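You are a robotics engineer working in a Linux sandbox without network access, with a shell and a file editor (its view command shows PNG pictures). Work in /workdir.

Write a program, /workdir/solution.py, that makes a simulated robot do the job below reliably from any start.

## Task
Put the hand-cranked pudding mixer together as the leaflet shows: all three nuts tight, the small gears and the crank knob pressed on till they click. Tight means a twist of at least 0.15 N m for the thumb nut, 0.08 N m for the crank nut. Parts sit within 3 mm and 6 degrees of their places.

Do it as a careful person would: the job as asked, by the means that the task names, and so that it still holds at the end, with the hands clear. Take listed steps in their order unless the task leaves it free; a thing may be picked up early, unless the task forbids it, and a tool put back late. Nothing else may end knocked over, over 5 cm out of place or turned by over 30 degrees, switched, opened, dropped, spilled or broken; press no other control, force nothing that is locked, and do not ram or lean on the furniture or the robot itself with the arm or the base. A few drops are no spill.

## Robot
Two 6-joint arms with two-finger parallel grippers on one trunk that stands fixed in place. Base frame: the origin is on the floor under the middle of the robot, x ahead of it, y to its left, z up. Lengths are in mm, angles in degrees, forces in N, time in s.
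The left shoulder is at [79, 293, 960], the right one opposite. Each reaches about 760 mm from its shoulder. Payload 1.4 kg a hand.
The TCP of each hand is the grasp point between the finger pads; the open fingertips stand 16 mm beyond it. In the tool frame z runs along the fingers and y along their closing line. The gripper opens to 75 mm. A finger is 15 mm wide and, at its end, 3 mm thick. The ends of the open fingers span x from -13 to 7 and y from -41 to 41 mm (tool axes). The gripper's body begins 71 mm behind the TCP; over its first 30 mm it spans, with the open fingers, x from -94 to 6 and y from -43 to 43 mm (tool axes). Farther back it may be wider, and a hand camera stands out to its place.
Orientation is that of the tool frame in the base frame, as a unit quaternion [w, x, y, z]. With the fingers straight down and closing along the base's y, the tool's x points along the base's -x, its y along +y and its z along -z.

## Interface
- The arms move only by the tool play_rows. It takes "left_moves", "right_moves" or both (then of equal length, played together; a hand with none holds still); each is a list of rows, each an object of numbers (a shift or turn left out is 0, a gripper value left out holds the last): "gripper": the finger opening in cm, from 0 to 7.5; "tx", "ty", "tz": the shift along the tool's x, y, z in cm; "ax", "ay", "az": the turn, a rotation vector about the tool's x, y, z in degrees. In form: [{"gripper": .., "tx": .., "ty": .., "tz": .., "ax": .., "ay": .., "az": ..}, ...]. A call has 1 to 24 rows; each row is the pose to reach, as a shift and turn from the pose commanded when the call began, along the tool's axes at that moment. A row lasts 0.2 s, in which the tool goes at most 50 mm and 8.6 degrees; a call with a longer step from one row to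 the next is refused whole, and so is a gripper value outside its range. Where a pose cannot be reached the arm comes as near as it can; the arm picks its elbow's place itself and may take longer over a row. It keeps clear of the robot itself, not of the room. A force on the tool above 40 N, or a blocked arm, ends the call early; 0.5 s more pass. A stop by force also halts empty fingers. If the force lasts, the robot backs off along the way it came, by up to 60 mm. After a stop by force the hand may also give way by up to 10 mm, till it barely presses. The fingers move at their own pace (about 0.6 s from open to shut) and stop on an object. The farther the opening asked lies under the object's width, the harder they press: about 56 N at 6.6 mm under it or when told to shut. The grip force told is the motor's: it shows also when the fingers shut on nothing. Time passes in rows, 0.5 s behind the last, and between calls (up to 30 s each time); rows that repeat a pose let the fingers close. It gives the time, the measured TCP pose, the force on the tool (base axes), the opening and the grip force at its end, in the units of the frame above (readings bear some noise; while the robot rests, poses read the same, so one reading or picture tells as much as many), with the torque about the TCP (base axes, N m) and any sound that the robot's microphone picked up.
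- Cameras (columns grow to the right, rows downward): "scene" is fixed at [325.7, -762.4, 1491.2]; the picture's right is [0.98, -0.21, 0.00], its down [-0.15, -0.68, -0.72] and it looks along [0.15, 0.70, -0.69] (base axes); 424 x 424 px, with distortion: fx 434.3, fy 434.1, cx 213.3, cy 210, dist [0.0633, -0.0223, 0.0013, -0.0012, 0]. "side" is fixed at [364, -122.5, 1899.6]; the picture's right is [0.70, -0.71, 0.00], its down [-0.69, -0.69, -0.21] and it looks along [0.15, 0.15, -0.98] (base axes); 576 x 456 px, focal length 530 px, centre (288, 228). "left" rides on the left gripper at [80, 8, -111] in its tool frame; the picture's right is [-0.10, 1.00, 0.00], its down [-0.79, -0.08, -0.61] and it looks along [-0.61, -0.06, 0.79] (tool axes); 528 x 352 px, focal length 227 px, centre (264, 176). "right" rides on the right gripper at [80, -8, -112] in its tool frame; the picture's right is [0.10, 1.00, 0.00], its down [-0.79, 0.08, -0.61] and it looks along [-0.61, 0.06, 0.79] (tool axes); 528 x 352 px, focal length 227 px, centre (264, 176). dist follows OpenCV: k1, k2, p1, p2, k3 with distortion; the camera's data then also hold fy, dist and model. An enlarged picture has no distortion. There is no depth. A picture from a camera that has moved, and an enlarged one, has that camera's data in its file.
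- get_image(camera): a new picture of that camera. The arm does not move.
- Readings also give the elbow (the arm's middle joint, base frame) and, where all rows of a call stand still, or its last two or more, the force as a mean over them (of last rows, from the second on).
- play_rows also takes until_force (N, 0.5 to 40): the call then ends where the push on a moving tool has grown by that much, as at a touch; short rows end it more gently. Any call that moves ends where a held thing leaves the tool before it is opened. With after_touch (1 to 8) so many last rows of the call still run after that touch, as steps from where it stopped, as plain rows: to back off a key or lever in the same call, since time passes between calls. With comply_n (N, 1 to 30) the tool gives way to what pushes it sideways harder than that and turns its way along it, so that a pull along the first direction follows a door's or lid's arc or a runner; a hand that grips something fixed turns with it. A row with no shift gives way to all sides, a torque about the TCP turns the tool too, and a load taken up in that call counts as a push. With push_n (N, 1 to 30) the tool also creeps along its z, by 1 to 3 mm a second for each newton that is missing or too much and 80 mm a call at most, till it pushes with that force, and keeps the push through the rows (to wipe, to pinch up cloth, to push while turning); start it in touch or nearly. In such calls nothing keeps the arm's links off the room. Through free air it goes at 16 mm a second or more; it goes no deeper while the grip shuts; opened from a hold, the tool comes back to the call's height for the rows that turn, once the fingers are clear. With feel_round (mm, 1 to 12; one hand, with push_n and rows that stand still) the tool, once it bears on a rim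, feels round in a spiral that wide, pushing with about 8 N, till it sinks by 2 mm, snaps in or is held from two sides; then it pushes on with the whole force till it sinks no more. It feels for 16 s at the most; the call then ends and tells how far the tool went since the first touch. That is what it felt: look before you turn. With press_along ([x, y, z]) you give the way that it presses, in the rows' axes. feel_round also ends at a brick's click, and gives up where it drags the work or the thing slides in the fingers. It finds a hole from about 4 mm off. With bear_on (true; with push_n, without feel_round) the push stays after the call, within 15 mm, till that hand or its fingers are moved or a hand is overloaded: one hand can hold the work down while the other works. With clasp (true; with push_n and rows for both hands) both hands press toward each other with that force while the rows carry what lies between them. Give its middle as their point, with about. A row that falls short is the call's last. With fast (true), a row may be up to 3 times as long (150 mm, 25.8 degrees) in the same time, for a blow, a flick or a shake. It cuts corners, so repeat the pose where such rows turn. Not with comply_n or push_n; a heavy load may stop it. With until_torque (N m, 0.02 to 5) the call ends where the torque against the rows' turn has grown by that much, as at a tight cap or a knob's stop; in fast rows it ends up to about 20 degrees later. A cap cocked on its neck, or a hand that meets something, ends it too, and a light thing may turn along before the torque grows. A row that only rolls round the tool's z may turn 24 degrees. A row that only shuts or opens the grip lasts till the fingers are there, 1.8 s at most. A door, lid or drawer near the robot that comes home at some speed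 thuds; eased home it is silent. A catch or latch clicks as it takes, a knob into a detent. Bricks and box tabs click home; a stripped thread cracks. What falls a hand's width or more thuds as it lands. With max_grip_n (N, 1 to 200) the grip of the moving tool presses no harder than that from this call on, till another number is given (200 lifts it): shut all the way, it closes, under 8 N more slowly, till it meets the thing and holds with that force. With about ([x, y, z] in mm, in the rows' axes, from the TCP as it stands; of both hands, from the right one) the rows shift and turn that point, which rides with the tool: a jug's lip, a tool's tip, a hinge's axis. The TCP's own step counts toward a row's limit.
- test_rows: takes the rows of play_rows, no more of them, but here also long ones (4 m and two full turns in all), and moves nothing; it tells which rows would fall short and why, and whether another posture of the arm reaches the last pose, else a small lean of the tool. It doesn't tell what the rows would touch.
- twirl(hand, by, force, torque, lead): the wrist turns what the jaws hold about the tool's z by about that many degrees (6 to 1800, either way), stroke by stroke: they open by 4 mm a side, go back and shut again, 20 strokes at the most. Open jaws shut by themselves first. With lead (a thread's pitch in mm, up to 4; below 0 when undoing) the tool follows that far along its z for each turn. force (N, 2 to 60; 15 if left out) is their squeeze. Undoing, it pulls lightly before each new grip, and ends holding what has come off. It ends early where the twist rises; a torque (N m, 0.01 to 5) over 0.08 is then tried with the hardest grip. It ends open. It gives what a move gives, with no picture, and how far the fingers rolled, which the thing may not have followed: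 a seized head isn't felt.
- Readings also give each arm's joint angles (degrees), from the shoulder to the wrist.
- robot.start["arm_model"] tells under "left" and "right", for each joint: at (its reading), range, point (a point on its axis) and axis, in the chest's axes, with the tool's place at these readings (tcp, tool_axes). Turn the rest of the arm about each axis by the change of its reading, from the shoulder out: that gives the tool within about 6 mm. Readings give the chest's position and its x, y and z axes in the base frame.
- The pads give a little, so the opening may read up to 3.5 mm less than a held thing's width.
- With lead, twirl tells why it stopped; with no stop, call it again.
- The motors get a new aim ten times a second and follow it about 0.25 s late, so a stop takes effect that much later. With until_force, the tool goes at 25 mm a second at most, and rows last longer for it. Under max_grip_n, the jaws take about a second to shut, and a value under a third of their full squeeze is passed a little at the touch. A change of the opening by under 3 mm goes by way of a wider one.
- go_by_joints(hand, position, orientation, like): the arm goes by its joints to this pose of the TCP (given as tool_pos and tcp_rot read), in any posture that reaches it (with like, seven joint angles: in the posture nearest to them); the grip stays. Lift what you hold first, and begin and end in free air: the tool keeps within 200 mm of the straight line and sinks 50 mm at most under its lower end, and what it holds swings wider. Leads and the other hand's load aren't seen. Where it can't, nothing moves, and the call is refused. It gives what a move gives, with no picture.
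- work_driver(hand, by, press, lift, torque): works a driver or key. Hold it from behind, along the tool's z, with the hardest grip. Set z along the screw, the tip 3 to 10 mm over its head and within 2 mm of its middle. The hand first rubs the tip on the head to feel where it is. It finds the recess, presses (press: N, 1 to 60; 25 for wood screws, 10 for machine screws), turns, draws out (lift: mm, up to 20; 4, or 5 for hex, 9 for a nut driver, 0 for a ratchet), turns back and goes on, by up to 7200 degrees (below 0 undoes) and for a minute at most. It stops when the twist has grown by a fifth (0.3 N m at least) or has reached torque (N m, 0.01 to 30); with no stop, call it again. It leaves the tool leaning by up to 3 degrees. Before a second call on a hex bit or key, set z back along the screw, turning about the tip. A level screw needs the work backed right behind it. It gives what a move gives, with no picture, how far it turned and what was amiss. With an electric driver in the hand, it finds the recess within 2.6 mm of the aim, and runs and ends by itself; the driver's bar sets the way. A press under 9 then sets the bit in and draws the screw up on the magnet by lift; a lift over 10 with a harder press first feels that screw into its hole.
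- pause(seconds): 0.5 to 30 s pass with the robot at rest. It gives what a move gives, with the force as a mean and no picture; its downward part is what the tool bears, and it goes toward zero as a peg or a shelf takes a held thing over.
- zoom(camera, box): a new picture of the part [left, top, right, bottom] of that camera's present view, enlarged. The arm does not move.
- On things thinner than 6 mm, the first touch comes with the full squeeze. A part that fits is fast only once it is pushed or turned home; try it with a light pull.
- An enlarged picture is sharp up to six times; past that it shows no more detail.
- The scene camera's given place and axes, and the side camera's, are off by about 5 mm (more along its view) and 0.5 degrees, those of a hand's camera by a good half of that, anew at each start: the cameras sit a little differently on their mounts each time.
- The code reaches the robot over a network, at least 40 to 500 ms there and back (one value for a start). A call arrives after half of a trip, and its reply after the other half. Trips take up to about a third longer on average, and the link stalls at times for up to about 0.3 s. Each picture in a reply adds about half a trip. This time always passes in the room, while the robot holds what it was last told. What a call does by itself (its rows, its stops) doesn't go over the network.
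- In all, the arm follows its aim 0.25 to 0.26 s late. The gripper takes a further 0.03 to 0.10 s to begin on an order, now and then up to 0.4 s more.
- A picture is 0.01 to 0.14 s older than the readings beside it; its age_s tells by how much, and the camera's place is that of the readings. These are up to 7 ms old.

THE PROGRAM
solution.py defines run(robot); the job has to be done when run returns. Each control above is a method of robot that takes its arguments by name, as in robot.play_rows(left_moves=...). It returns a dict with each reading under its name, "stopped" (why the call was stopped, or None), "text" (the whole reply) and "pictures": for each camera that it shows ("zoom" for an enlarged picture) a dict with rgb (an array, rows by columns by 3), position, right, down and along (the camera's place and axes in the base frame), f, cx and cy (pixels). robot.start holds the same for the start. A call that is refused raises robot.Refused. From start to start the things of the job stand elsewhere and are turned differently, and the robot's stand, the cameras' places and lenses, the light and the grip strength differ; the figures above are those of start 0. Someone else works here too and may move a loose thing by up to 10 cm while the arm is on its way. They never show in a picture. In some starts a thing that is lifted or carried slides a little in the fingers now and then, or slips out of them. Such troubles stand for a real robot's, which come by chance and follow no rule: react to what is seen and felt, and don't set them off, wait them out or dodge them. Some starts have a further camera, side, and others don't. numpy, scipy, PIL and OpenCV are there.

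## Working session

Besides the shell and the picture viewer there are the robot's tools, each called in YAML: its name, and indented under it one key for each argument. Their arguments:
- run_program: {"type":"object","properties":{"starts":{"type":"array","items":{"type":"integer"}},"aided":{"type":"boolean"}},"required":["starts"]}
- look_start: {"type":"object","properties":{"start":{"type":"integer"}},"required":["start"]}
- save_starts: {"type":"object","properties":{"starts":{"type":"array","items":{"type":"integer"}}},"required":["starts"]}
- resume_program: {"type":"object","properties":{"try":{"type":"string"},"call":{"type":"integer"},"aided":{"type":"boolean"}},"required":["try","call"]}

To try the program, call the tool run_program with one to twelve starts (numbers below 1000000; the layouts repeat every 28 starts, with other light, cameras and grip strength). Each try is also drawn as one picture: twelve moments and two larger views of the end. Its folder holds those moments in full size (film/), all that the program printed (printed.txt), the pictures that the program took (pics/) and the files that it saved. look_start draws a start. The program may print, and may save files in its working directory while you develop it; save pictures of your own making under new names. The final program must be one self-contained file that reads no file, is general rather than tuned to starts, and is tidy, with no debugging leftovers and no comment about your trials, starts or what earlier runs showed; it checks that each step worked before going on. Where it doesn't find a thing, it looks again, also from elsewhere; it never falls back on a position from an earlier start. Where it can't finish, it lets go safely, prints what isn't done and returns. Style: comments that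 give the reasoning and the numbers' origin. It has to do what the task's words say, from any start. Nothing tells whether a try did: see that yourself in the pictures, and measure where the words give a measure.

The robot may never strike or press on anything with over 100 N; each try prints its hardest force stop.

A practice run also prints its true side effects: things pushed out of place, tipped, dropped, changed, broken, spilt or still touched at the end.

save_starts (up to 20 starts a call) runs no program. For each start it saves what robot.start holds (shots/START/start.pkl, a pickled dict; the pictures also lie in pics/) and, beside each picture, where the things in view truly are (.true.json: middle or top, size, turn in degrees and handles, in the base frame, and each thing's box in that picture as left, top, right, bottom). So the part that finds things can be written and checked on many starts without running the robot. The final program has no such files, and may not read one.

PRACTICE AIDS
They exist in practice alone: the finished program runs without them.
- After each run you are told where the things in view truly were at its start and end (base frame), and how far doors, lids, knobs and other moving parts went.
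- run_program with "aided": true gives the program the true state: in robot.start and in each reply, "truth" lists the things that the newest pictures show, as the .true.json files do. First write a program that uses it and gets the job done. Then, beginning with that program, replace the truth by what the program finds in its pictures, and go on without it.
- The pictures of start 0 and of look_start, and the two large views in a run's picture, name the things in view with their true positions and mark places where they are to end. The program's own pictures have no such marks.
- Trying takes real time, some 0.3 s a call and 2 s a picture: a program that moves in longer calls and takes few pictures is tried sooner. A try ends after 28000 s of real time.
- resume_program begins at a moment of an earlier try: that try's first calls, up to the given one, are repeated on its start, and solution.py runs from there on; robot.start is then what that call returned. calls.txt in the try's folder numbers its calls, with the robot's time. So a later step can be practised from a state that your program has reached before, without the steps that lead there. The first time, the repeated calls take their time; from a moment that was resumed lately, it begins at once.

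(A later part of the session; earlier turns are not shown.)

```bash
cd /workdir; cat src/80_hands.py
```

```text
# ======================================================================================
# Taking, carrying and putting down
# ======================================================================================

class Handler(Lookout):

    def __init__(self, robot):
        super().__init__(robot)
        self.reserved = []      # outlines on the table within which nothing may be put down
        self.workplace = None   # where the bowl is to stand
        self.hemmed_in = []     # parts that no hand can take until the bowl has made way
        self.staying = []       # parts for which there is no other place
        self.tried = []         # (kind, pose of the tool) of all takings so far
        self.failed = []        # (arm, tilt) of the grips in which the part that is due did not go on

    def on_table(self, point):
        """How far inside the stretch that is known to be table a point lies."""
        return min(*(point[:2] - self.table[0]), *(self.table[1] - point[:2]))

    # ---- one part ----

    def pick(self, thing, arm, grip):
        """Take a standing part. The hand keeps its planned heading where the part is round."""
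        yaw = yaw_of(thing.T)

        def tool():
            spin = yaw - yaw_of(thing.T) if thing.kind.spins is ANY else 0
            return settled(thing.T) @ upright([0, 0, 0], spin) @ inv(grip.hold)

        def hover():
            T = hover_over(arm, tool(), grip.rise)
            if T is None:
                raise Trouble(f"the {thing.kind.name} is just out of reach in this grip")
            return T

        self.tried.append((thing.kind, tool()))
        self.go(arm, hover(), grip.gape)
        arm.approach(hover())
        if not self.look_at(arm, thing, 10):
            self.lose(thing)
            raise Trouble(f"the {thing.kind.name} is not where it was")
        arm.approach(hover())
        arm.move(tool(), pace=8)
        debug("down", gap(arm.T, tool()))
        self.look_at(arm, thing, 3)
        for _ in range(2):
            miss = gap(arm.T, tool())
            if norm(miss[:2]) > 1.8 or abs(miss[2]) > 1.5:
                arm.play([nudged(arm.aim, -0.7 * miss)])
                debug("down", gap(arm.T, tool()))
        arm.play([arm.aim] * 2, 0)
        debug("shut", gap(arm.T, tool()), arm.opening, arm.reply[arm.name + "_grip_force"])
        if not grip.holds(arm.opening):
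            self.lose(thing)
            raise Trouble(f"the fingers did not get hold of the {thing.kind.name}")
        hold = inv(arm.T) @ thing.T
        # The fingers have drawn the handle to the middle between them.
        arm.held, arm.hold = thing, shifted(hold, [0, -apply(hold, thing.kind.handles[grip.handle][0])[1], 0])
        arm.grip = grip
        self.lift(arm)
        self.check_hold(arm)
        self.sight_held(arm, arm.close_up(apply(arm.T @ arm.hold, thing.shape.corners), 12))

    def lift(self, arm):
        """Draw the held part straight up, off the table or off the pin that it is on."""
        T = arm.T @ arm.hold
        points = apply(T, arm.held.kind.points)
        # On the bowl, a lid's edge may be under the cover, and would lift the whole mixer.
        aside = 3 * T[:3, 1] * (arm.held.kind is LID and T[2, 3] > TABLE + 70)
        if aside.any():
            arm.play([shifted(arm.aim, aside)] * 2)
        self.withdraw(arm, max(15, 6 - self.relief([arm.held]).room(points[points[:, 2] < points[:, 2].min() + 4], 0)), aside)

    def check_hold(self, arm):
        if not arm.grip.holds(arm.opening):
            raise Trouble(f"the {arm.held.kind.name} has slipped in the fingers")

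    def let_go(self, arm):
        thing, grip = arm.held, arm.grip
        thing.T, arm.held = arm.T @ arm.hold, None
        arm.play([arm.aim] * 2, grip.gape)
        arm.settle()
        self.withdraw(arm, grip.rise)

    def withdraw(self, arm, rise, aside=0.0):
        """Straight up, or as far as the arm's reach allows."""
        for height in np.arange(rise, 0, -4):
            hover = hover_over(arm, shifted(arm.T, aside), height)
            if hover is not None:
                arm.move(hover, pace=8)
                return

    def set_down(self, arm, T):
        tool = T @ inv(arm.hold)
        self.go(arm, shifted(tool, 12 * UP))
        arm.approach(shifted(tool, 8 * UP), 2)
        arm.move(shifted(tool, -2 * UP), pace=2.5)
        debug("put", gap(arm.T, tool), arm.force)
        self.let_go(arm)

    def put_down(self, arm, T):
        thing = arm.held
        self.set_down(arm, T)
        thing.T = upright([*thing.T[:2, 3], T[2, 3]], yaw_of(thing.T))
        if not self.look_at(arm, thing, 10):
            self.lose(thing)
            raise Trouble(f"the {thing.kind.name} did not stay where it was put down")

    def put_away(self, arm):
        """Put the held part on a free spot that the hand reaches as it now holds it."""
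        thing, relief = arm.held, self.relief([arm.held])
        spots, middle = self.spots(thing, thing.T[:3, 3], relief)
        for rank, (_, spot) in enumerate(spots):
            poses = [upright(spot, spin) @ pose(-middle) for spin in ANY]
            grip = copy.copy(arm.grip)
            grip.hold = arm.hold
            move = bringing([Move(0, arm, grip)], [T for T in poses if self.is_free(thing, T, relief)], 25, relief)
            if move and move.cost < 4 + rank / 10:
                return self.put_down(arm, move.goal)
        raise Trouble(f"there is no place to put the {thing.kind.name}")

    def takes(self, thing, makeshift=False):
        """The ways to take a part, best first. A way that has been tried counts as worse."""
        takes = takings(self.arms, thing.kind, thing.T, self.relief([thing]), makeshift)
        for take in takes:
            take.cost += 1.5 * self.failed.count((take.arm, take.grip.tilt))
        for kind, tool in self.tried:
            if kind is thing.kind and norm((tool - thing.T)[:3, 3]) < 150:
                for take in takes:
                    apart = gap(thing.T @ inv(take.grip.hold), tool)
                    take.cost += 2.0 * (norm(apart[:3]) < 20 and norm(apart[3:]) < 25)
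        return sorted(takes, key=lambda take: take.cost)

    def ways_to_take(self, thing):
        """The best ways to take a part; whatever is in the way of all of them is set aside first."""
        for _ in range(3):
            takes = self.takes(thing)
            if not takes or takes[0].cost > 6.5:
                takes = sorted(takes + self.takes(thing, makeshift=True), key=lambda take: take.cost)
            if takes:
                return takes
            others = sorted((other for other in self.loose() if other is not thing),
                            key=lambda other: norm(other.T[:3, 3] - thing.T[:3, 3]))[:5]
            for blocker in others + [None]:
                relief = self.relief([thing] + ([blocker] if blocker else others))
                takes = takings(self.arms, thing.kind, thing.T, relief, True)
                if takes:
                    break
            else:
                break
            hand = apply(thing.T @ inv(takes[0].grip.hold), hand_points(75, 1))
            self.reserved.append(cv2.convexHull(hand[:, :2].astype(np.float32)))
            try:
                self.set_aside(blocker or others[0])
            finally:
                self.reserved.pop()
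        if takings(self.arms, thing.kind, thing.T, self.relief([self.bowl, *self.mounted, *self.loose()]), True):
            self.hemmed_in, self.workplace = [thing], None
        raise Trouble(f"no hand can take the {thing.kind.name}")

    def spots(self, thing, wanted, relief):
        """Free places for a part, best first: handy for the arm that works at `wanted`."""
        arm, found = reach_of(self.arms, wanted)[0], []
        middle = thing.kind.middle
        for x in range(280, 640, 20):
            for y in range(-800, 801, 20):
                spot = np.array([x, y, 0.0])
                floor = float(relief.under(spot))
                if floor < TABLE + 5 and self.on_table(spot) > 25 and norm(apply(thing.T, middle)[:2] - spot[:2]) > 30:
                    far = norm((spot - arm.linkage.base)[:2])
                    cost = max(far - 420, 300 - far, 0) / 30 + norm((spot - wanted)[:2]) / 400
                    found.append((cost + 0.8 * sum(relief.under(spot, beside) > floor + 9 for beside in (44, 60)), spot + floor * UP))
        return sorted(found, key=lambda pair: pair[0]), middle

    def set_aside(self, thing, goals=None, wanted=None):
        """Put a part on a free and handy spot, turned as nearly as may be like one of the goals."""
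        takes, relief = self.ways_to_take(thing), self.relief([thing])
        wanted = goals[0][:3, 3] if goals else self.workplace[:3, 3]
        spots, middle = self.spots(thing, wanted, relief)
        best, tried = None, 0
        for cost, spot in spots:
            if best and (best.cost < cost + takes[0].cost + 0.5 or tried > 12):
                break
            poses = [upright(spot, yaw_of(thing.T) + spin) @ pose(-middle) for spin in ANY]
            poses = [T for T in poses if self.is_free(thing, T, relief)]
            tried += bool(poses)
            for T in poses if goals and thing.kind.spins is not ANY else [None] * bool(poses):
                askew = 0 if T is None else min(abs(wrap(yaw_of(T) - yaw_of(goal))) for goal in goals) / 30
                move = bringing(takes[:60], poses if T is None else [T], 25, relief)
                if move and (not best or move.cost + cost + askew < best.cost):
                    best = Move(move.cost + cost + askew, move.arm, move.grip, move.goal)
        if not best:
            self.staying.append(thing)
            raise Trouble(f"there is no place to put the {thing.kind.name}")
        debug("ASIDE", thing.kind.name, thing.T[:3, 3].round(), best.arm.name, best.grip.tilt, best.grip.handle, round(best.cost, 1), best.goal[:3, 3].round(), round(yaw_of(best.goal)))
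        self.put_down(best.arm, self.take_for(thing, best))

    def stand_up(self, thing):
        """Tip a fallen part over toward upright and put it on a free spot; where no hand can do that
        from where it lies, only move it."""
        kind, relief, best = thing.kind, self.relief([thing]), None
        takes = list({(take.arm, take.grip.tilt, kind.lean < 180 and take.grip.hold[1, 1] > 0): take
                      for take in self.ways_to_take(thing)[::-1]}.values())[::-1]
        # It might roll a little, so it keeps away from the table's edge.
        spots = [(cost, spot) for cost, spot in self.spots(thing, thing.T[:3, 3], relief)[0]
                 if self.on_table(spot) > 60 and relief.under(spot, kind.extent + 25) < spot[2] + 0.5]
        for cost, spot in spots[:40:4]:
            for take in takes:
                for lean in kind.release:
                    more = cost + (lean - kind.release[0]) / 10
                    if not best or take.cost + more < best.cost:
                        goals = [upright(spot, yaw) @ T for T in tipped_poses(take.grip, lean) for yaw in ANY]
                        move = bringing([take], [T for T in goals if self.is_free(thing, T, relief)], 25, relief)
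                        if move and (not best or move.cost + more < best.cost):
                            best = Move(move.cost + more, move.arm, move.grip, move.goal)
        if not best:
            # An arm tips its hand most freely at right angles to itself.
            out = thing.T[:3, 3] - reach_of(self.arms, thing.T[:3, 3])[0].linkage.base
            across = upright(thing.T[:3, 3], math.degrees(math.atan2(out[1], out[0])) + 90)
            return self.set_aside(thing, spun([across], ALONG))
        debug("STAND", kind.name, kind.lean, thing.T[:3, 3].round(), best.arm.name, best.grip.tilt, round(lean_of(best.goal @ kind.stance)), round(best.cost, 1), best.goal[:3, 3].round())
        self.pick(thing, best.arm, best.grip)
        # A part on its head is round, and the hand keeps its planned heading whatever way the part has been fitted.
        spin = yaw_of(inv(best.arm.hold) @ best.grip.hold) if kind.lean == 180 else 0
        self.set_down(best.arm, best.goal @ upright([0, 0, 0], -spin))
        self.lose(thing)
        self.must_search = not self.examine(kind.part, apply(thing.T, kind.middle) * [1, 1, 0] + TABLE * UP)
        if self.must_search:
            raise Trouble(f"the {kind.name} did not stay where it was put down")

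    def is_free(self, thing, T, relief):
        rim = apply(T, thing.kind.rim)
        if np.ptp(relief.under(apply(T, thing.kind.points), 14)) > 0.5 or min(map(self.on_table, rim[::4])) < 5:
            return False
        return not any(cv2.pointPolygonTest(outline, (float(x), float(y)), True) > -12
                       for outline in self.reserved for x, y, _ in rim[::2])

    def take_for(self, thing, move):
        """Take the part, and return its goal: a round one's is turned so that the hand's heading is as planned."""
        self.pick(thing, move.arm, move.grip)
        goal = move.goal
        if thing.kind.spins is ANY:
            goal = levelled(goal, yaw_of(goal @ inv(move.grip.hold) @ move.arm.hold))
        return goal

    def align(self, arm, seat, above, looks=2, away=np.zeros(3)):
        """Bring the held part to `above` mm over its seat (a pose in the bowl's frame), by sight."""
        def tool():
            return shifted(self.bowl.T @ seat, above * UP) @ inv(arm.hold)

        for k in range(looks):
            arm.approach(tool(), 2, away)
            self.sight_both(arm)
            debug("align", gap(arm.T @ arm.hold, shifted(self.bowl.T @ seat, above * UP)), arm.lag)
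        arm.approach(tool(), 1, away)

    def sight_both(self, arm):
        """See the held part and the mixer from the same place, so that the arm's errors cancel."""
        wide = arm.picture()
        close = arm.close_up(apply(arm.T @ arm.hold, arm.held.shape.corners), 12)
        wide.T = close.T
        self.check_hold(arm)
        if not self.sight_held(arm, close):
            raise Trouble(f"the {arm.held.kind.name} can't be made out in the fingers")
        wide.cover = close.cover = arm.cover()
        if not self.sight_mixer([wide, close]):
            raise Trouble("the bowl is not where it was")

    # ---- the bowl ----

    def choose_workplace(self):
        """Where the bowl should stand, so that an upright hand can turn all three nuts."""
        start, others, options = levelled(self.bowl.T), [t for t in self.things if t not in [self.bowl] + self.mounted], []
        for dx in range(-260, 91, 10):
            for dy in range(-120, 121, 15):
                for turn in range(-90, 91, 15):
                    T = nudged(start, np.array([dx, dy, 0, 0, 0, turn]))
                    far = [reach_of(self.arms, apply(T, [x, 0, 0]))[1] for x in (-STUD, 0, STUD)]
                    lids = max(reach_of(self.arms, apply(T, [0, y, 0]))[1] for y in (-60, 60))
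                    other = max(norm((T[:3, 3] - arm.linkage.base)[:2]) for arm in self.arms)
                    cost = sum(max(r - 430, 330 - r, 0) for r in far) / 14 + max(other - 500, 0) / 40 + max(lids - 480, 0) / 30
                    makes_way = all(norm((thing.T - T)[:2, 3]) > norm((thing.T - start)[:2, 3]) + 40 for thing in self.hemmed_in)
                    cost += 10 * (not makes_way) + math.hypot(dx, dy) / 200 + abs(turn) / 50
                    # Its foot has a radius of 76 mm, and it creeps by some 25 mm while the nuts are turned.
                    if T[0, 3] > self.table[0, 0] + 105 and T[0, 3] < self.middle[0] + 10:
                        options.append((cost, T))
        best = None
        for cost, T in sorted(options, key=lambda pair: pair[0]):
            if best and best[0] <= cost:
                break
            swept = swept_by(slide_poses(start, T), others)
            if all(thing.kind.handles and thing not in self.hemmed_in + self.staying for thing in swept):
                cost += sum({BRIDGE: 5.0, LID: 3.0, BEATER: 2.0}.get(thing.kind, 0.8) for thing in swept)
                if (not best or cost < best[0]) and self.rim_grip(T, swept):
                    best = cost, T, swept
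        if not best:
            raise Trouble("there is no place within reach for the bowl")
        debug("WORKPLACE", round(best[0], 1), start[:3, 3].round(), best[1][:3, 3].round(), round(yaw_of(best[1])), [t.kind.name for t in best[2]])
        return best[1]

    def rim_grip(self, T, but=()):
        """The best (arm, pose of the tool on the bowl) for sliding the bowl to T."""
        relief, on_bowl = self.relief([self.bowl, *self.mounted, *but]), Relief(self.mounted)
        poses, found = slide_poses(levelled(self.bowl.T), T), []
        for arm in self.arms:
            for grip in rim_grips():
                if (arm.joints_for(shifted(poses[0] @ grip, 45 * UP)) is not None
                        and strain(arm, poses[0] @ grip, 30, on_bowl) is not None):
                    costs = [strain(arm, P @ grip, 30, relief) for P in poses[:-1:4] + poses[-1:]]
                    if None not in costs:
                        # Pulled by the point that leads, the bowl follows without twisting the grip.
                        leads = unit(poses[0][:3, :3] @ (grip[:3, 3] * [1, 1, 0])) @ unit(T[:3, 3] - poses[0][:3, 3])
                        found.append((max(costs) - leads, arm, grip))
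        return min(found, key=lambda option: option[0])[1:] if found else None

    def at_workplace(self):
        miss = gap(self.bowl.T, self.workplace)
        return norm(miss[:2]) < 25 and abs(miss[5]) < 12

    def bring_bowl(self):
        self.workplace = self.choose_workplace()
        if self.at_workplace() and not self.hemmed_in:
            return
        poses = slide_poses(levelled(self.bowl.T), self.workplace)
        track = np.concatenate([ring(112, at=T[:2, 3]) for T in poses] + [footprint(poses[-1])])
        self.reserved.append(cv2.convexHull(track.astype(np.float32)))
        try:
            for thing in sorted(swept_by(poses, self.loose()), key=lambda thing: thing.T[0, 3]):
                self.set_aside(thing)
        finally:
            self.reserved.pop()
        found = self.rim_grip(self.workplace)
        if not found:
            raise Trouble("no hand can take the bowl's rim")
        arm, grip = found

        def tool(back=0):
            return levelled(self.bowl.T) @ grip @ pose([0, 0, -back])

        self.go(arm, tool(35), 30)
        arm.approach(tool(35))
        if not self.sight_mixer([arm.picture()]):
            raise Trouble("the bowl is not where it was")
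        arm.approach(tool(30))
        arm.move(tool(), pace=8)
        arm.play([arm.aim] * 2, 0)
        debug("rim", arm.opening, gap(arm.T, tool()))
        held = inv(arm.T) @ self.bowl.T
        self.workplace[2, 3] = self.bowl.T[2, 3]
        path = slide_poses(levelled(self.bowl.T), self.workplace)
        aims = [arm.aim]
        for T in path:
            aims += between(aims[-1], arm.aim_for(shifted(T @ grip, 1.0 * UP)), 8)
        arm.play(aims[1:] + aims[-1:])
        debug("slid", arm.opening, arm.force, gap(arm.T @ held, self.workplace))
        self.shift_mixer(levelled(arm.T @ held))
        arm.play([arm.aim] * 2, 30)
        arm.move(arm.T @ pose([0, 0, -35]), pace=8)
        self.hemmed_in = []
        self.find_mixer()
        debug("BOWL", gap(self.bowl.T, self.workplace))
```

```bash
cd /workdir; cat src/85_mixer.py src/90_run.py
```

```text
# ======================================================================================
# Putting the mixer together
# ======================================================================================

class Step:
    """One picture of the leaflet. The seats are poses on the bowl, or on the part `on`.

    Heights over the seat, from the parts' sizes: at `arrival` the part first comes alongside
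    something, at `entry` it meets its pin, and a nut comes to `rest` on its thread. It passes what is
    alongside `swerve` mm farther out. A part that goes on two pins has them `span` mm from its middle."""

    def __init__(self, kind, seats, entry, arrival=0, on=None, swerve=0, span=0, clicks=False, rest=0, pitch=0, torque=0):
        self.kind, self.seats, self.entry, self.arrival = kind, seats, entry, max(entry, arrival)
        self.on, self.swerve, self.span, self.clicks = on, swerve, span, clicks
        self.rest, self.pitch, self.torque = rest, pitch, torque

    def has_started(self, offset):
        """Whether a part at this offset from its seat is on its pin, or on both."""
        height = offset[2] + self.span * abs(math.radians(offset[4]))
        return height < max(self.entry - 3, (self.entry + self.rest) / 2)


def pair(x, z):
    return [pose([x, 0, z]), pose([-x, 0, z])]


# The torques are a third over those asked for; at about 0.25 N m the bowl would turn on the table.
STEPS = (
    Step(BEATER, pair(SOCKET, 7), entry=20, arrival=83),
    Step(BRIDGE, [pose([0, 0, 90])], entry=22, span=STUD),
    Step(THUMB_NUT, pair(STUD, 98), entry=14, rest=7.5, pitch=1.25, torque=0.2),
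    Step(SMALL_GEAR, pair(SOCKET, 98), entry=13, clicks=True),
    Step(LARGE_GEAR, [pose([0, 0, 98])], entry=45.5),
    Step(COVER, [pose([0, 0, 98])], entry=12, arrival=46, span=PIN),
    Step(CRANK, [pose([0, 0, 24.5])], entry=9.5, arrival=21, on=LARGE_GEAR),
    Step(CRANK_NUT, [pose([0, 0, 133.4])], entry=10.1, rest=6.1, pitch=1.0, torque=0.11),
    Step(KNOB, [pose([THROW, 0, 7.8])], entry=15, on=CRANK, clicks=True),
    Step(LID, [upright([0, 0, 84.5], yaw) for yaw in (0, 180)], entry=5.5, arrival=37, swerve=3),
)


class Fitter(Handler):

    def seats_of(self, step):
        """The step's seats in the bowl's frame. The gears may have turned, so a part that bears one is looked at."""
        if not step.on:
            return step.seats
        bearer = next(thing for thing in self.mounted if thing.kind is step.on)
        arm = self.find_mixer()
        view = arm.close_up(apply(bearer.T, at_height(ring(2 * bearer.kind.extent), 20)), 3)
        found = self.search(view, bearer, 2, 180)
        debug("bearer", round(found.score, 2), gap(found.T, bearer.T))
        if found.score > 0.4:
            bearer.T = levelled(bearer.T, yaw_of(found.T))
        on_bowl = inv(self.bowl.T) @ bearer.T
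        # Of a hexagon's six ways, this is the one along the bridge.
        return [levelled(on_bowl, wrap(yaw_of(on_bowl), bearer.kind.period)) @ seat for seat in step.seats]

    def fetch(self, kind, seats, rise):
        """Take a part of that kind so that it can be brought down on one of the seats from `rise` mm
        above. Where that is much more awkward than it need be, the part is first moved to a handier
        spot; the crank and the lids bear that least. Returns the arm and the seat."""
        for hop in range(5):
            goals, options = spun([self.bowl.T @ seat for seat in seats], kind.spins), []
            things = [thing for thing in self.loose() if thing.kind is kind]
            any_grip = sorted((Move(grip.cost, arm, grip) for arm in self.arms for grip in grips_of(kind, False)),
                              key=lambda take: take.cost)
            ideal = bringing(any_grip, goals, rise, self.relief(things))
            if not ideal:
                self.workplace = None
                break
            for thing in things:
                takes = self.takes(thing)
                move = bringing(takes, goals, rise, self.relief([thing]))
                options += [(move.cost - (takes[0].cost - takes[0].grip.cost) / 1.5, move, thing)] if move else []
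            cost, move, thing = min(options, key=lambda option: option[0], default=(99, None, None))
            if cost < ideal.cost + (2.5 if kind in (CRANK, LID) else 5) + 3 * hop:
                debug("FETCH", kind.name, thing.T[:3, 3].round(), move.arm.name, move.grip.tilt, round(move.cost, 1), round(ideal.cost, 1))
                return move.arm, levelled(inv(self.bowl.T) @ self.take_for(thing, move))
            self.set_aside(thing or min(things, key=lambda thing: reach_of(self.arms, thing.T[:3, 3])[1]), goals)
        raise Trouble(f"no hand can bring the {kind.name} to its place")

    def offset(self, T, seat):
        """The shift and turn of pose T from a seat, along the bowl's axes."""
        return gap(inv(self.bowl.T) @ T, seat)

    def lower(self, arm, seat, above, pace=2.0):
        """Go down to `above` mm over the seat, and see where the held part has got to. The arm gives
        way by about 1 mm to the newton, so aiming too low presses only lightly."""
        arm.move(shifted(self.bowl.T @ seat, above * UP) @ inv(arm.hold), pace)
        return self.sight_offset(arm, seat)

    def sight_offset(self, arm, seat):
        force = arm.force
        self.sight_both(arm)
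        debug("  at", self.offset(arm.T @ arm.hold, seat), "F", force, "true", truth_near(self, arm.held.kind, seat))
        return self.offset(arm.T @ arm.hold, seat)

    def wiggle(self, arm):
        """Rock and twist the held part under the present push, by some 3 mm at its rim."""
        swing = min(math.degrees(3.4 / arm.held.kind.extent), 8)
        part, tool = arm.T @ arm.hold, arm.T
        moves = [np.r_[1.5 * heading(phase), min(swing, 2) * heading(phase + 90) + swing * heading(phase / 2)[1] * UP]
                 for phase in range(0, 721, 40)]
        arm.play([nudged(arm.aim, gap(nudged(part, move) @ inv(arm.hold), tool)) for move in moves] + [arm.aim],
                 until_force=20)

    def press_home(self, arm, seat, step):
        """Bring a part that has started on its pin all the way down. Returns whether it got there."""
        def is_home(offset):
            return offset[2] - step.rest < 1.8 and (norm(offset[3:5]) < 2.5 or step.kind.extent < 30)

        if step.clicks:
            for force in (4, 8, 14, 20):
                if not arm.clicked:
                    arm.play([arm.aim] * 5, push_n=force, press_along=(-UP @ arm.T[:3, :3]).round(3).tolist())
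                    debug("  push", force, arm.force)
            return self.sight_offset(arm, seat)[2] < (3.0 if arm.clicked else 0.8)
        offset = self.offset(arm.T @ arm.hold, seat)
        seat = shifted(seat, offset[:3] * [1, 1, 0])        # the pin now guides it
        for _ in range(10):
            # In stages, so that it presses with no more than about 12 N where it catches on the way.
            before, offset = offset[2], self.lower(arm, seat, max(offset[2] - 10, step.rest - 4), 3)
            if not is_home(offset) and offset[2] > before - 6:
                self.wiggle(arm)
                offset = self.sight_offset(arm, seat)
                if not is_home(offset) and offset[2] > before - 2:
                    return False
            if is_home(offset):
                return True
        return False

    def hook_on(self, arm, seat, step, attempt):
        """Start the crank on its hexagon, which has no lead-in and 0.3 mm of play.

        Tipped by 10 degrees and set 3.5 mm toward its low side, the hole takes in a side of the
        hexagon even from 2 mm off. Drawn back under a light touch, its walls lead the rest in.
        Friction and the arm's give hold the crank back, so the hand aims far past the middle, and shakes."""
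        def tipped(way, slide, aside=0.0, tip=10.0):
            return seat @ pose(slide * heading(way) + aside * heading(way + 90), rot(tip * heading(way + 90)))

        def tool(way, slide, aside, tip, above):
            return shifted(self.bowl.T @ tipped(way, slide, aside, tip), (step.entry + above) * UP) @ inv(arm.hold)

        def shake(start, end):
            """From one (slide, aside, tip, height) to another, swaying sideways and up and down."""
            arm.play([arm.aim_for(tool(way, *(start + (end - start) * min(k / 8, 1) + min(k / 8, 1) * np.array(
                [0, 4 * heading(45 * k)[1], 0, 1.5 * heading(60 * k)[1]])))) for k in range(1, 25)])
            return self.sight_offset(arm, seat)

        # A hand that presses gives way outward, so the draw goes that way too. The low side can't be
        # that of the crank's own arm, which would touch the cover.
        ways = [way for way in range(60, 360, 60)
                if all(arm.joints_for(tool(way, slide, 0, 10, above)) is not None for slide, above in ((4, 12), (-12, -5)))]
        ways.sort(key=lambda way: -heading(way) @ apply(inv(self.bowl.T @ seat), arm.linkage.base))
        way = (ways + [180, 120])[attempt % 2]
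        self.align(arm, tipped(way, 3.5), step.entry + 5, 1 if attempt else 2, -(self.bowl.T @ seat)[:3, :3] @ heading(way))
        arm.play([arm.aim_for(tool(way, 3.5, 0, 10, above)) for above in (3, 1, -1, -2.5, -2.5)])
        now, goal = np.array([3.5, 0, 10, -2.5]), np.array([-8, 0, 10, -3.5])
        for _ in range(4):
            offset, now = shake(now, goal), goal
            slide, aside, _ = rot([0, 0, -yaw_of(seat) - way]) @ offset[:3]
            debug("HOOK", way, arm.grip.tilt, now, round(slide, 1), round(aside, 1), round(offset[2], 1))
            if step.has_started(offset) or slide < -2 or abs(aside) > 2.5:
                break
            # Short of the middle it needs a harder draw; at the middle, less tip and more weight.
            goal = now + ([-3.5, -1.5 * aside, 0, 0] if slide > 0.8 else [0, -1.5 * aside, -3, -1.5])
        ease = np.r_[np.linspace(now, [now[0], now[1], 0, -7], 8), np.linspace([now[0], now[1], 0, -7], [0, 0, 0, -7], 8)]
        arm.play([arm.aim_for(tool(way, *numbers)) for numbers in ease])
        return self.sight_offset(arm, seat)

    def insert(self, arm, seat, step, away):
        """Put the held part on its pin; where it lands on top, lift it and aim again.

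        A pin takes a part from about 1 mm off, and sight may err as much. `odds` tells, for each
        offset as seen, how likely it is to be the true place; each miss lowers it there."""
        shifts = np.stack(np.meshgrid(np.arange(-4, 4.1, 0.25), np.arange(-4, 4.1, 0.25), [0.0]), -1)[:, :, 0]
        odds = (1 + (shifts ** 2).sum(2) / 2.5) ** -2
        arm.clicked = False
        for attempt in range(9):
            shift = shifts.reshape(-1, 3)[cv2.GaussianBlur(odds, (0, 0), 3).argmax()]   # it lands within 0.75 mm of its aim
            if step.kind is CRANK:
                offset = landed = self.hook_on(arm, seat, step, attempt)
            else:
                self.align(arm, shifted(seat, shift), step.entry + 5, 1 if attempt else 2, away)
                offset = landed = self.lower(arm, shifted(seat, shift), step.entry - 6.5) + np.r_[shift, 0, 0, 0]
                if not step.has_started(offset):
                    self.wiggle(arm)
                    offset = self.sight_offset(arm, seat)
                    debug("WIGGLE", step.has_started(offset))
            if step.has_started(offset) and self.press_home(arm, seat, step):
                debug("ON", step.kind.name, attempt)
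                return
            debug("STUCK", attempt, shift[:2], landed[:2])
            for missed in (shift, landed):      # under the push it may have slid from the one to the other
                odds *= 1 - 0.6 * np.exp(-((shifts[..., :2] - missed[:2]) ** 2).sum(2) / 1.3)
            clear = step.entry + 5 - self.offset(arm.T @ arm.hold, seat)[2]
            free = shifted(arm.aim, step.swerve * away)
            arm.play([free] * 2 + between(free, shifted(free, (clear + arm.read[2, 3] - arm.aim[2, 3]) * UP), 4))
        raise Trouble(f"the {step.kind.name} does not go on")

    def sight_seated(self, arm, thing, seat):
        """Look for a part that has been let go on its seat. Returns whether it is to be seen there."""
        view = arm.close_up(apply(thing.T, thing.shape.corners), 6)
        blockers = self.blockers(view, thing.T[:3, 3], [thing])
        starts = thing.T, self.bowl.T @ levelled(seat, yaw_of(inv(self.bowl.T) @ thing.T))
        best = max((fit([view], thing.shape, T, [1, 1, 3, 2, 2, 4], blockers, reach) for T in starts for reach in (1.5, 3)),
                   key=lambda found: found.score)
        debug("SEATED", thing.kind.name, round(best.score, 2), self.offset(best.T, seat), "true", truth_near(self, thing.kind, seat))
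        if best.score > 0.4:
            thing.T = best.T
        return best.score > 0.4

    def check_seated(self, arm, thing, seat):
        """Sight errs by up to 1.5 mm and a degree, and a part that has caught somewhere stands 5 mm or more too high."""
        if not (self.sight_mixer([arm.picture()]) and self.sight_seated(arm, thing, seat)
                or self.sight_seated(self.find_mixer(), thing, seat)):
            self.lose(thing)
            raise Trouble(f"the {thing.kind.name} is not to be seen in its place")
        heights = apply(inv(self.bowl.T @ seat) @ thing.T, thing.kind.rim)[:, 2]
        if not arm.clicked and (heights.mean() > 2.8 or heights.max() > 4.5):
            raise Trouble(f"the {thing.kind.name} does not sit right")

    def mount(self, step):
        """Fetch a part of the step and put it on a free seat."""
        taken = [apply(inv(self.bowl.T) @ thing.T, thing.kind.middle) for thing in self.mounted if thing.kind is step.kind]
        seats = [seat for seat in self.seats_of(step)
                 if all(norm(apply(seat, step.kind.middle) - middle) > 30 for middle in taken)]
        arm, seat = self.fetch(step.kind, seats, step.arrival + 16)
        self.failed.append((arm, arm.grip.tilt))        # until the part is on
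        thing, passing = arm.held, seat @ pose([0, step.swerve, 0])
        away = (self.bowl.T @ seat)[:3, 1] * (step.swerve > 0)
        if step.kind is BRIDGE:     # once over its place it hides the ears, so these are first seen from aside
            passing = min((seat @ pose([0, y, 0]) for y in (-45, 45)),
                          key=lambda T: norm((self.bowl.T @ T)[:3, 3] - arm.linkage.base))
        self.go(arm, shifted(self.bowl.T @ passing, (step.arrival + 12) * UP) @ inv(arm.hold))
        if step.kind is BRIDGE:
            self.align(arm, passing, step.entry + 8, 1)
        if step.arrival > step.entry:
            self.align(arm, passing, step.arrival + 6, 1, away)
            arm.move(shifted(self.bowl.T @ passing, (step.entry + 10) * UP) @ inv(arm.hold), 6)
        self.insert(arm, seat, step, away)
        if step.swerve:     # drawn against the bowl's rim, a lid finds its middle
            arm.move(shifted(self.bowl.T @ passing, -UP) @ inv(arm.hold), 1.5)
        self.let_go(arm)
        seat = shifted(seat, step.rest * UP)
        self.check_seated(arm, thing, seat)
        thing.T = self.bowl.T @ levelled(seat, yaw_of(inv(self.bowl.T) @ thing.T) if step.kind.extent < 60 else None)
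        self.mounted.append(thing)
        self.failed = []

    # ---- nuts ----

    def winding(self, seat, kind):
        """The arm, its grip and the longest run of the hand's headings in which it can hold a nut on its stud."""
        relief, best = self.relief(), None
        for tilt in (0, 10, 20, 30):
            grip = Grip(kind, 1, 0, tilt, 10)
            for arm in self.arms:
                out = self.bowl.T[:3] @ seat[:, 3] - arm.linkage.base
                run, middle = [], math.degrees(math.atan2(out[1], out[0]))
                for yaw in middle + np.arange(-120, 121, 10):
                    tool = levelled(self.bowl.T @ seat, yaw) @ inv(grip.hold)
                    fits = strain(arm, tool, grip.gape, relief) is not None and all(
                        arm.joints_for(shifted(tool, up * UP), 6) is not None for up in (0, 30))
                    run = run + [yaw] if fits else []
                    if len(run) > 3 and (not best or len(run) - tilt / 4 > best[0]):
                        best = len(run) - tilt / 4, arm, grip, run[-1], run[0]
        if not best:
            raise Trouble(f"no hand can turn the {kind.name}")
        return best[1:]

    def wind(self, nut, step):
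        """Screw a nut that rests on its thread down and tight, stroke by stroke, looking after each."""
        seat = min(step.seats, key=lambda seat: norm(self.offset(nut.T, seat)[:3]))
        arm, grip, first, last = self.winding(seat, nut.kind)
        debug("WIND", arm.name, grip.tilt, round(first - last))

        def tool(yaw, above):
            return shifted(levelled(self.bowl.T @ seat, yaw), above * UP) @ inv(grip.hold)

        def sweep(a, b, above, pace, **options):
            aims = [arm.aim]
            for yaw in np.linspace(a, b, math.ceil(abs(b - a) / pace) + 2)[1:]:
                aims += between(aims[-1], arm.aim_for(tool(yaw, above)), 20)
            stopped = arm.play(aims[1:], **options)
            return stopped, (a + b) / 2 + wrap(yaw_of(arm.T @ grip.hold) - (a + b) / 2)

        def look():
            if not self.sight_mixer([arm.picture()]):
                raise Trouble("the bowl is not where it was")
            if not self.look_at(arm, nut, 2):
                self.lose(nut)
                raise Trouble(f"the {nut.kind.name} is no longer on its stud")
            seen = self.offset(nut.T, seat)[2]
            nut.T = shifted(levelled(self.bowl.T @ seat, yaw_of(nut.T)), max(seen, 0) * UP)
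            return seen

        def stroke(height, angle, pace, squeeze, torque):
            """Returns whether the twist has risen by that torque, and the nut's height."""
            arm.play([arm.aim], 0, max_grip_n=squeeze)
            stopped, yaw = sweep(first, first - angle, height - 3, pace, until_torque=torque)
            debug("  stroke", round(first - yaw), bool(stopped), arm.opening, arm.reply[arm.name + "_moment"], (stopped or "")[25:60])
            height = max(height - step.pitch * (first - yaw) / 360, 0)
            arm.play([arm.aim], grip.gape)
            sweep(yaw, first, height, 7)
            arm.settle()
            nut.T = shifted(levelled(self.bowl.T @ seat, yaw_of(nut.T)), height * UP)
            height = look()
            debug("  height", round(height, 1), truth_near(self, nut.kind, seat))
            return "torque" in (stopped or ""), height

        self.go(arm, tool(first, step.rest + 20), grip.gape)
        arm.approach(tool(first, step.rest + 20))
        height = look()
        arm.move(tool(first, height), pace=6)
        # Twice the strokes that the thread needs. The soft grip slips before the bowl would turn.
        stops = 0
        for _ in range(math.ceil(720 * step.rest / step.pitch / (first - last)) + 6):
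            before = self.bowl.T
            stopped, height = stroke(height, *((20, 2, 30, step.torque) if stops else (first - last, 7, 14, 0.08)))
            stopped |= bool(stops) and abs(gap(self.bowl.T, before)[5]) > 3
            # It is down if it stops less than 3.5 mm up, which is twice what sight may err by.
            stops = stops + 1 if stopped and height < 3.5 else 0
            if stops == 3:
                nut.tight = True
                break
        arm.play(arm.line(arm.aim_for(tool(first, 25)), 8), max_grip_n=200)
        if not nut.tight:
            raise Trouble(f"the {nut.kind.name} does not get tight")

    # ---- the crank's turn ----

    def square_crank(self):
        """Turn the crank back along the bridge, if the work on it or beside it has turned it."""
        for _ in range(8):
            seat = self.seats_of(next(step for step in STEPS if step.kind is KNOB))[0]
            askew = wrap(yaw_of(seat), 180)
            debug("ASKEW", round(askew, 1))
            if abs(askew) < 2.5:
                return
            self.turn_crank(seat, -np.clip(askew, -18, 18))
        raise Trouble("the crank does not stay along the bridge")

    def turn_crank(self, seat, angle):
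        """Fingers that shut gently along the knob's circle bring it to the middle between them."""
        knob = next(thing for thing in self.mounted if thing.kind is KNOB)
        knob.T, goal = self.bowl.T @ seat, upright([0, 0, 0], angle) @ seat
        takes = [take for take in takings(self.arms, KNOB, self.bowl.T @ goal, self.relief([knob]))
                 if abs(take.grip.hold[1, 1]) > 0.8]
        if not takes:
            raise Trouble("no hand can turn the crank")
        take = min(takes, key=lambda take: take.cost - 10 * abs(take.grip.hold[1, 1]))
        arm = take.arm

        def tool(above):
            return shifted(self.bowl.T @ goal, above * UP) @ inv(take.grip.hold)

        self.go(arm, tool(25), 70)
        arm.approach(tool(25))
        self.sight_mixer([arm.picture()])
        arm.approach(tool(22))
        arm.move(tool(3), pace=8)
        arm.play([arm.aim] * 2, 0, max_grip_n=10)
        arm.play([arm.aim] * 2, take.grip.gape, max_grip_n=200)
        knob.T = self.bowl.T @ goal
        self.withdraw(arm, 25)

    # ---- the whole job ----

    def stand_all_up(self):
        for _ in range(6):
            fallen = [thing for thing in self.loose() if thing.kind.lean]
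            if not fallen:
                return
            self.stand_up(fallen[0])
        raise Trouble("a part does not stay upright")

    def do(self, step):
        """Whatever is left of a step."""
        while True:
            self.stand_all_up()
            if self.workplace is None:
                self.bring_bowl()
            done = [thing for thing in self.mounted if thing.kind is step.kind]
            slack = [thing for thing in done if step.pitch and not thing.tight]
            if slack:
                self.wind(slack[0], step)
            elif len(done) < len(step.seats):
                self.mount(step)
            else:
                return self.square_crank() if step.kind in (KNOB, LID) else None
            dump(self, step.kind.name.replace(" ", "") + str(len(done)) + "t" * bool(slack))

    def still_holds(self, arm):
        """After a stop, let the fingers come to rest: the part may have slipped out of them."""
        arm.rest()
        arm.adrift = True
        arm.settle()
        if arm.held and arm.opening < 4:
            arm.held.T = arm.T @ arm.hold
            self.lose(arm.held)
            arm.held = None
        return arm.held

    def free_hand(self):
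        """Leave the busy hand empty and clear of things."""
        arm = self.busy
        if not self.still_holds(arm):
            arm.play([arm.aim] * 2, min(arm.opening + 12, 75), max_grip_n=200)
            return self.withdraw(arm, 30)
        try:
            self.lift(arm)
            self.sight_held(arm, arm.close_up(apply(arm.T @ arm.hold, arm.held.shape.corners), 20))
            self.put_away(arm)
        except Trouble:
            thing = self.still_holds(arm)
            if thing:       # rather than drag it about, set it on whatever is under it
                drop = self.relief([thing]).room(apply(arm.T, body_of(arm)), 0)
                arm.move(shifted(arm.T, -max(drop, 0) * UP), 5, until_force=12)
                self.let_go(arm)
                self.lose(thing)
            raise

    def persist(self, step):
        """Do a step; after any trouble, take stock and go on from there."""
        searches = 0
        for attempt in range(8):
            try:
                if attempt:
                    self.free_hand()
                    self.find_mixer()
                    if self.workplace is not None and not self.at_workplace():
                        self.workplace = None
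                # What is not needed yet may still turn up once other things have been moved.
                if self.must_search or step.kind in self.missing():
                    self.find_missing(); surveyed(self)
                if step.kind not in self.missing():
                    return self.do(step)
                searches += 1
            except Trouble as trouble:
                print(f"Trying again: {trouble}.")
                debug("TROUBLE", trouble); on_trouble(self)
            if searches == 2:
                raise Trouble(f"a {step.kind.name} is not to be found")
        raise Trouble("it went wrong too often")


def run(robot):
    robot = Tap(robot)
    fitter, left = Fitter(robot), list(STEPS)
    try:
        fitter.learn_arms()
        while left:
            fitter.persist(left[0])
            left.pop(0)
    except Trouble as trouble:
        print(f"Giving up: {trouble}. Not fitted: " + ", ".join(step.kind.name for step in left) + ".")
    for job in [fitter.free_hand] * bool(left) + [functools.partial(fitter.park, arm) for arm in fitter.arms]:
        try:
            job()
        except Trouble as trouble:
            print(f"A hand is not quite clear: {trouble}.")
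    if not left:
        print("The mixer is put together.")
    debug("THE END", [step.kind.name for step in left]); final_truth(fitter)
```

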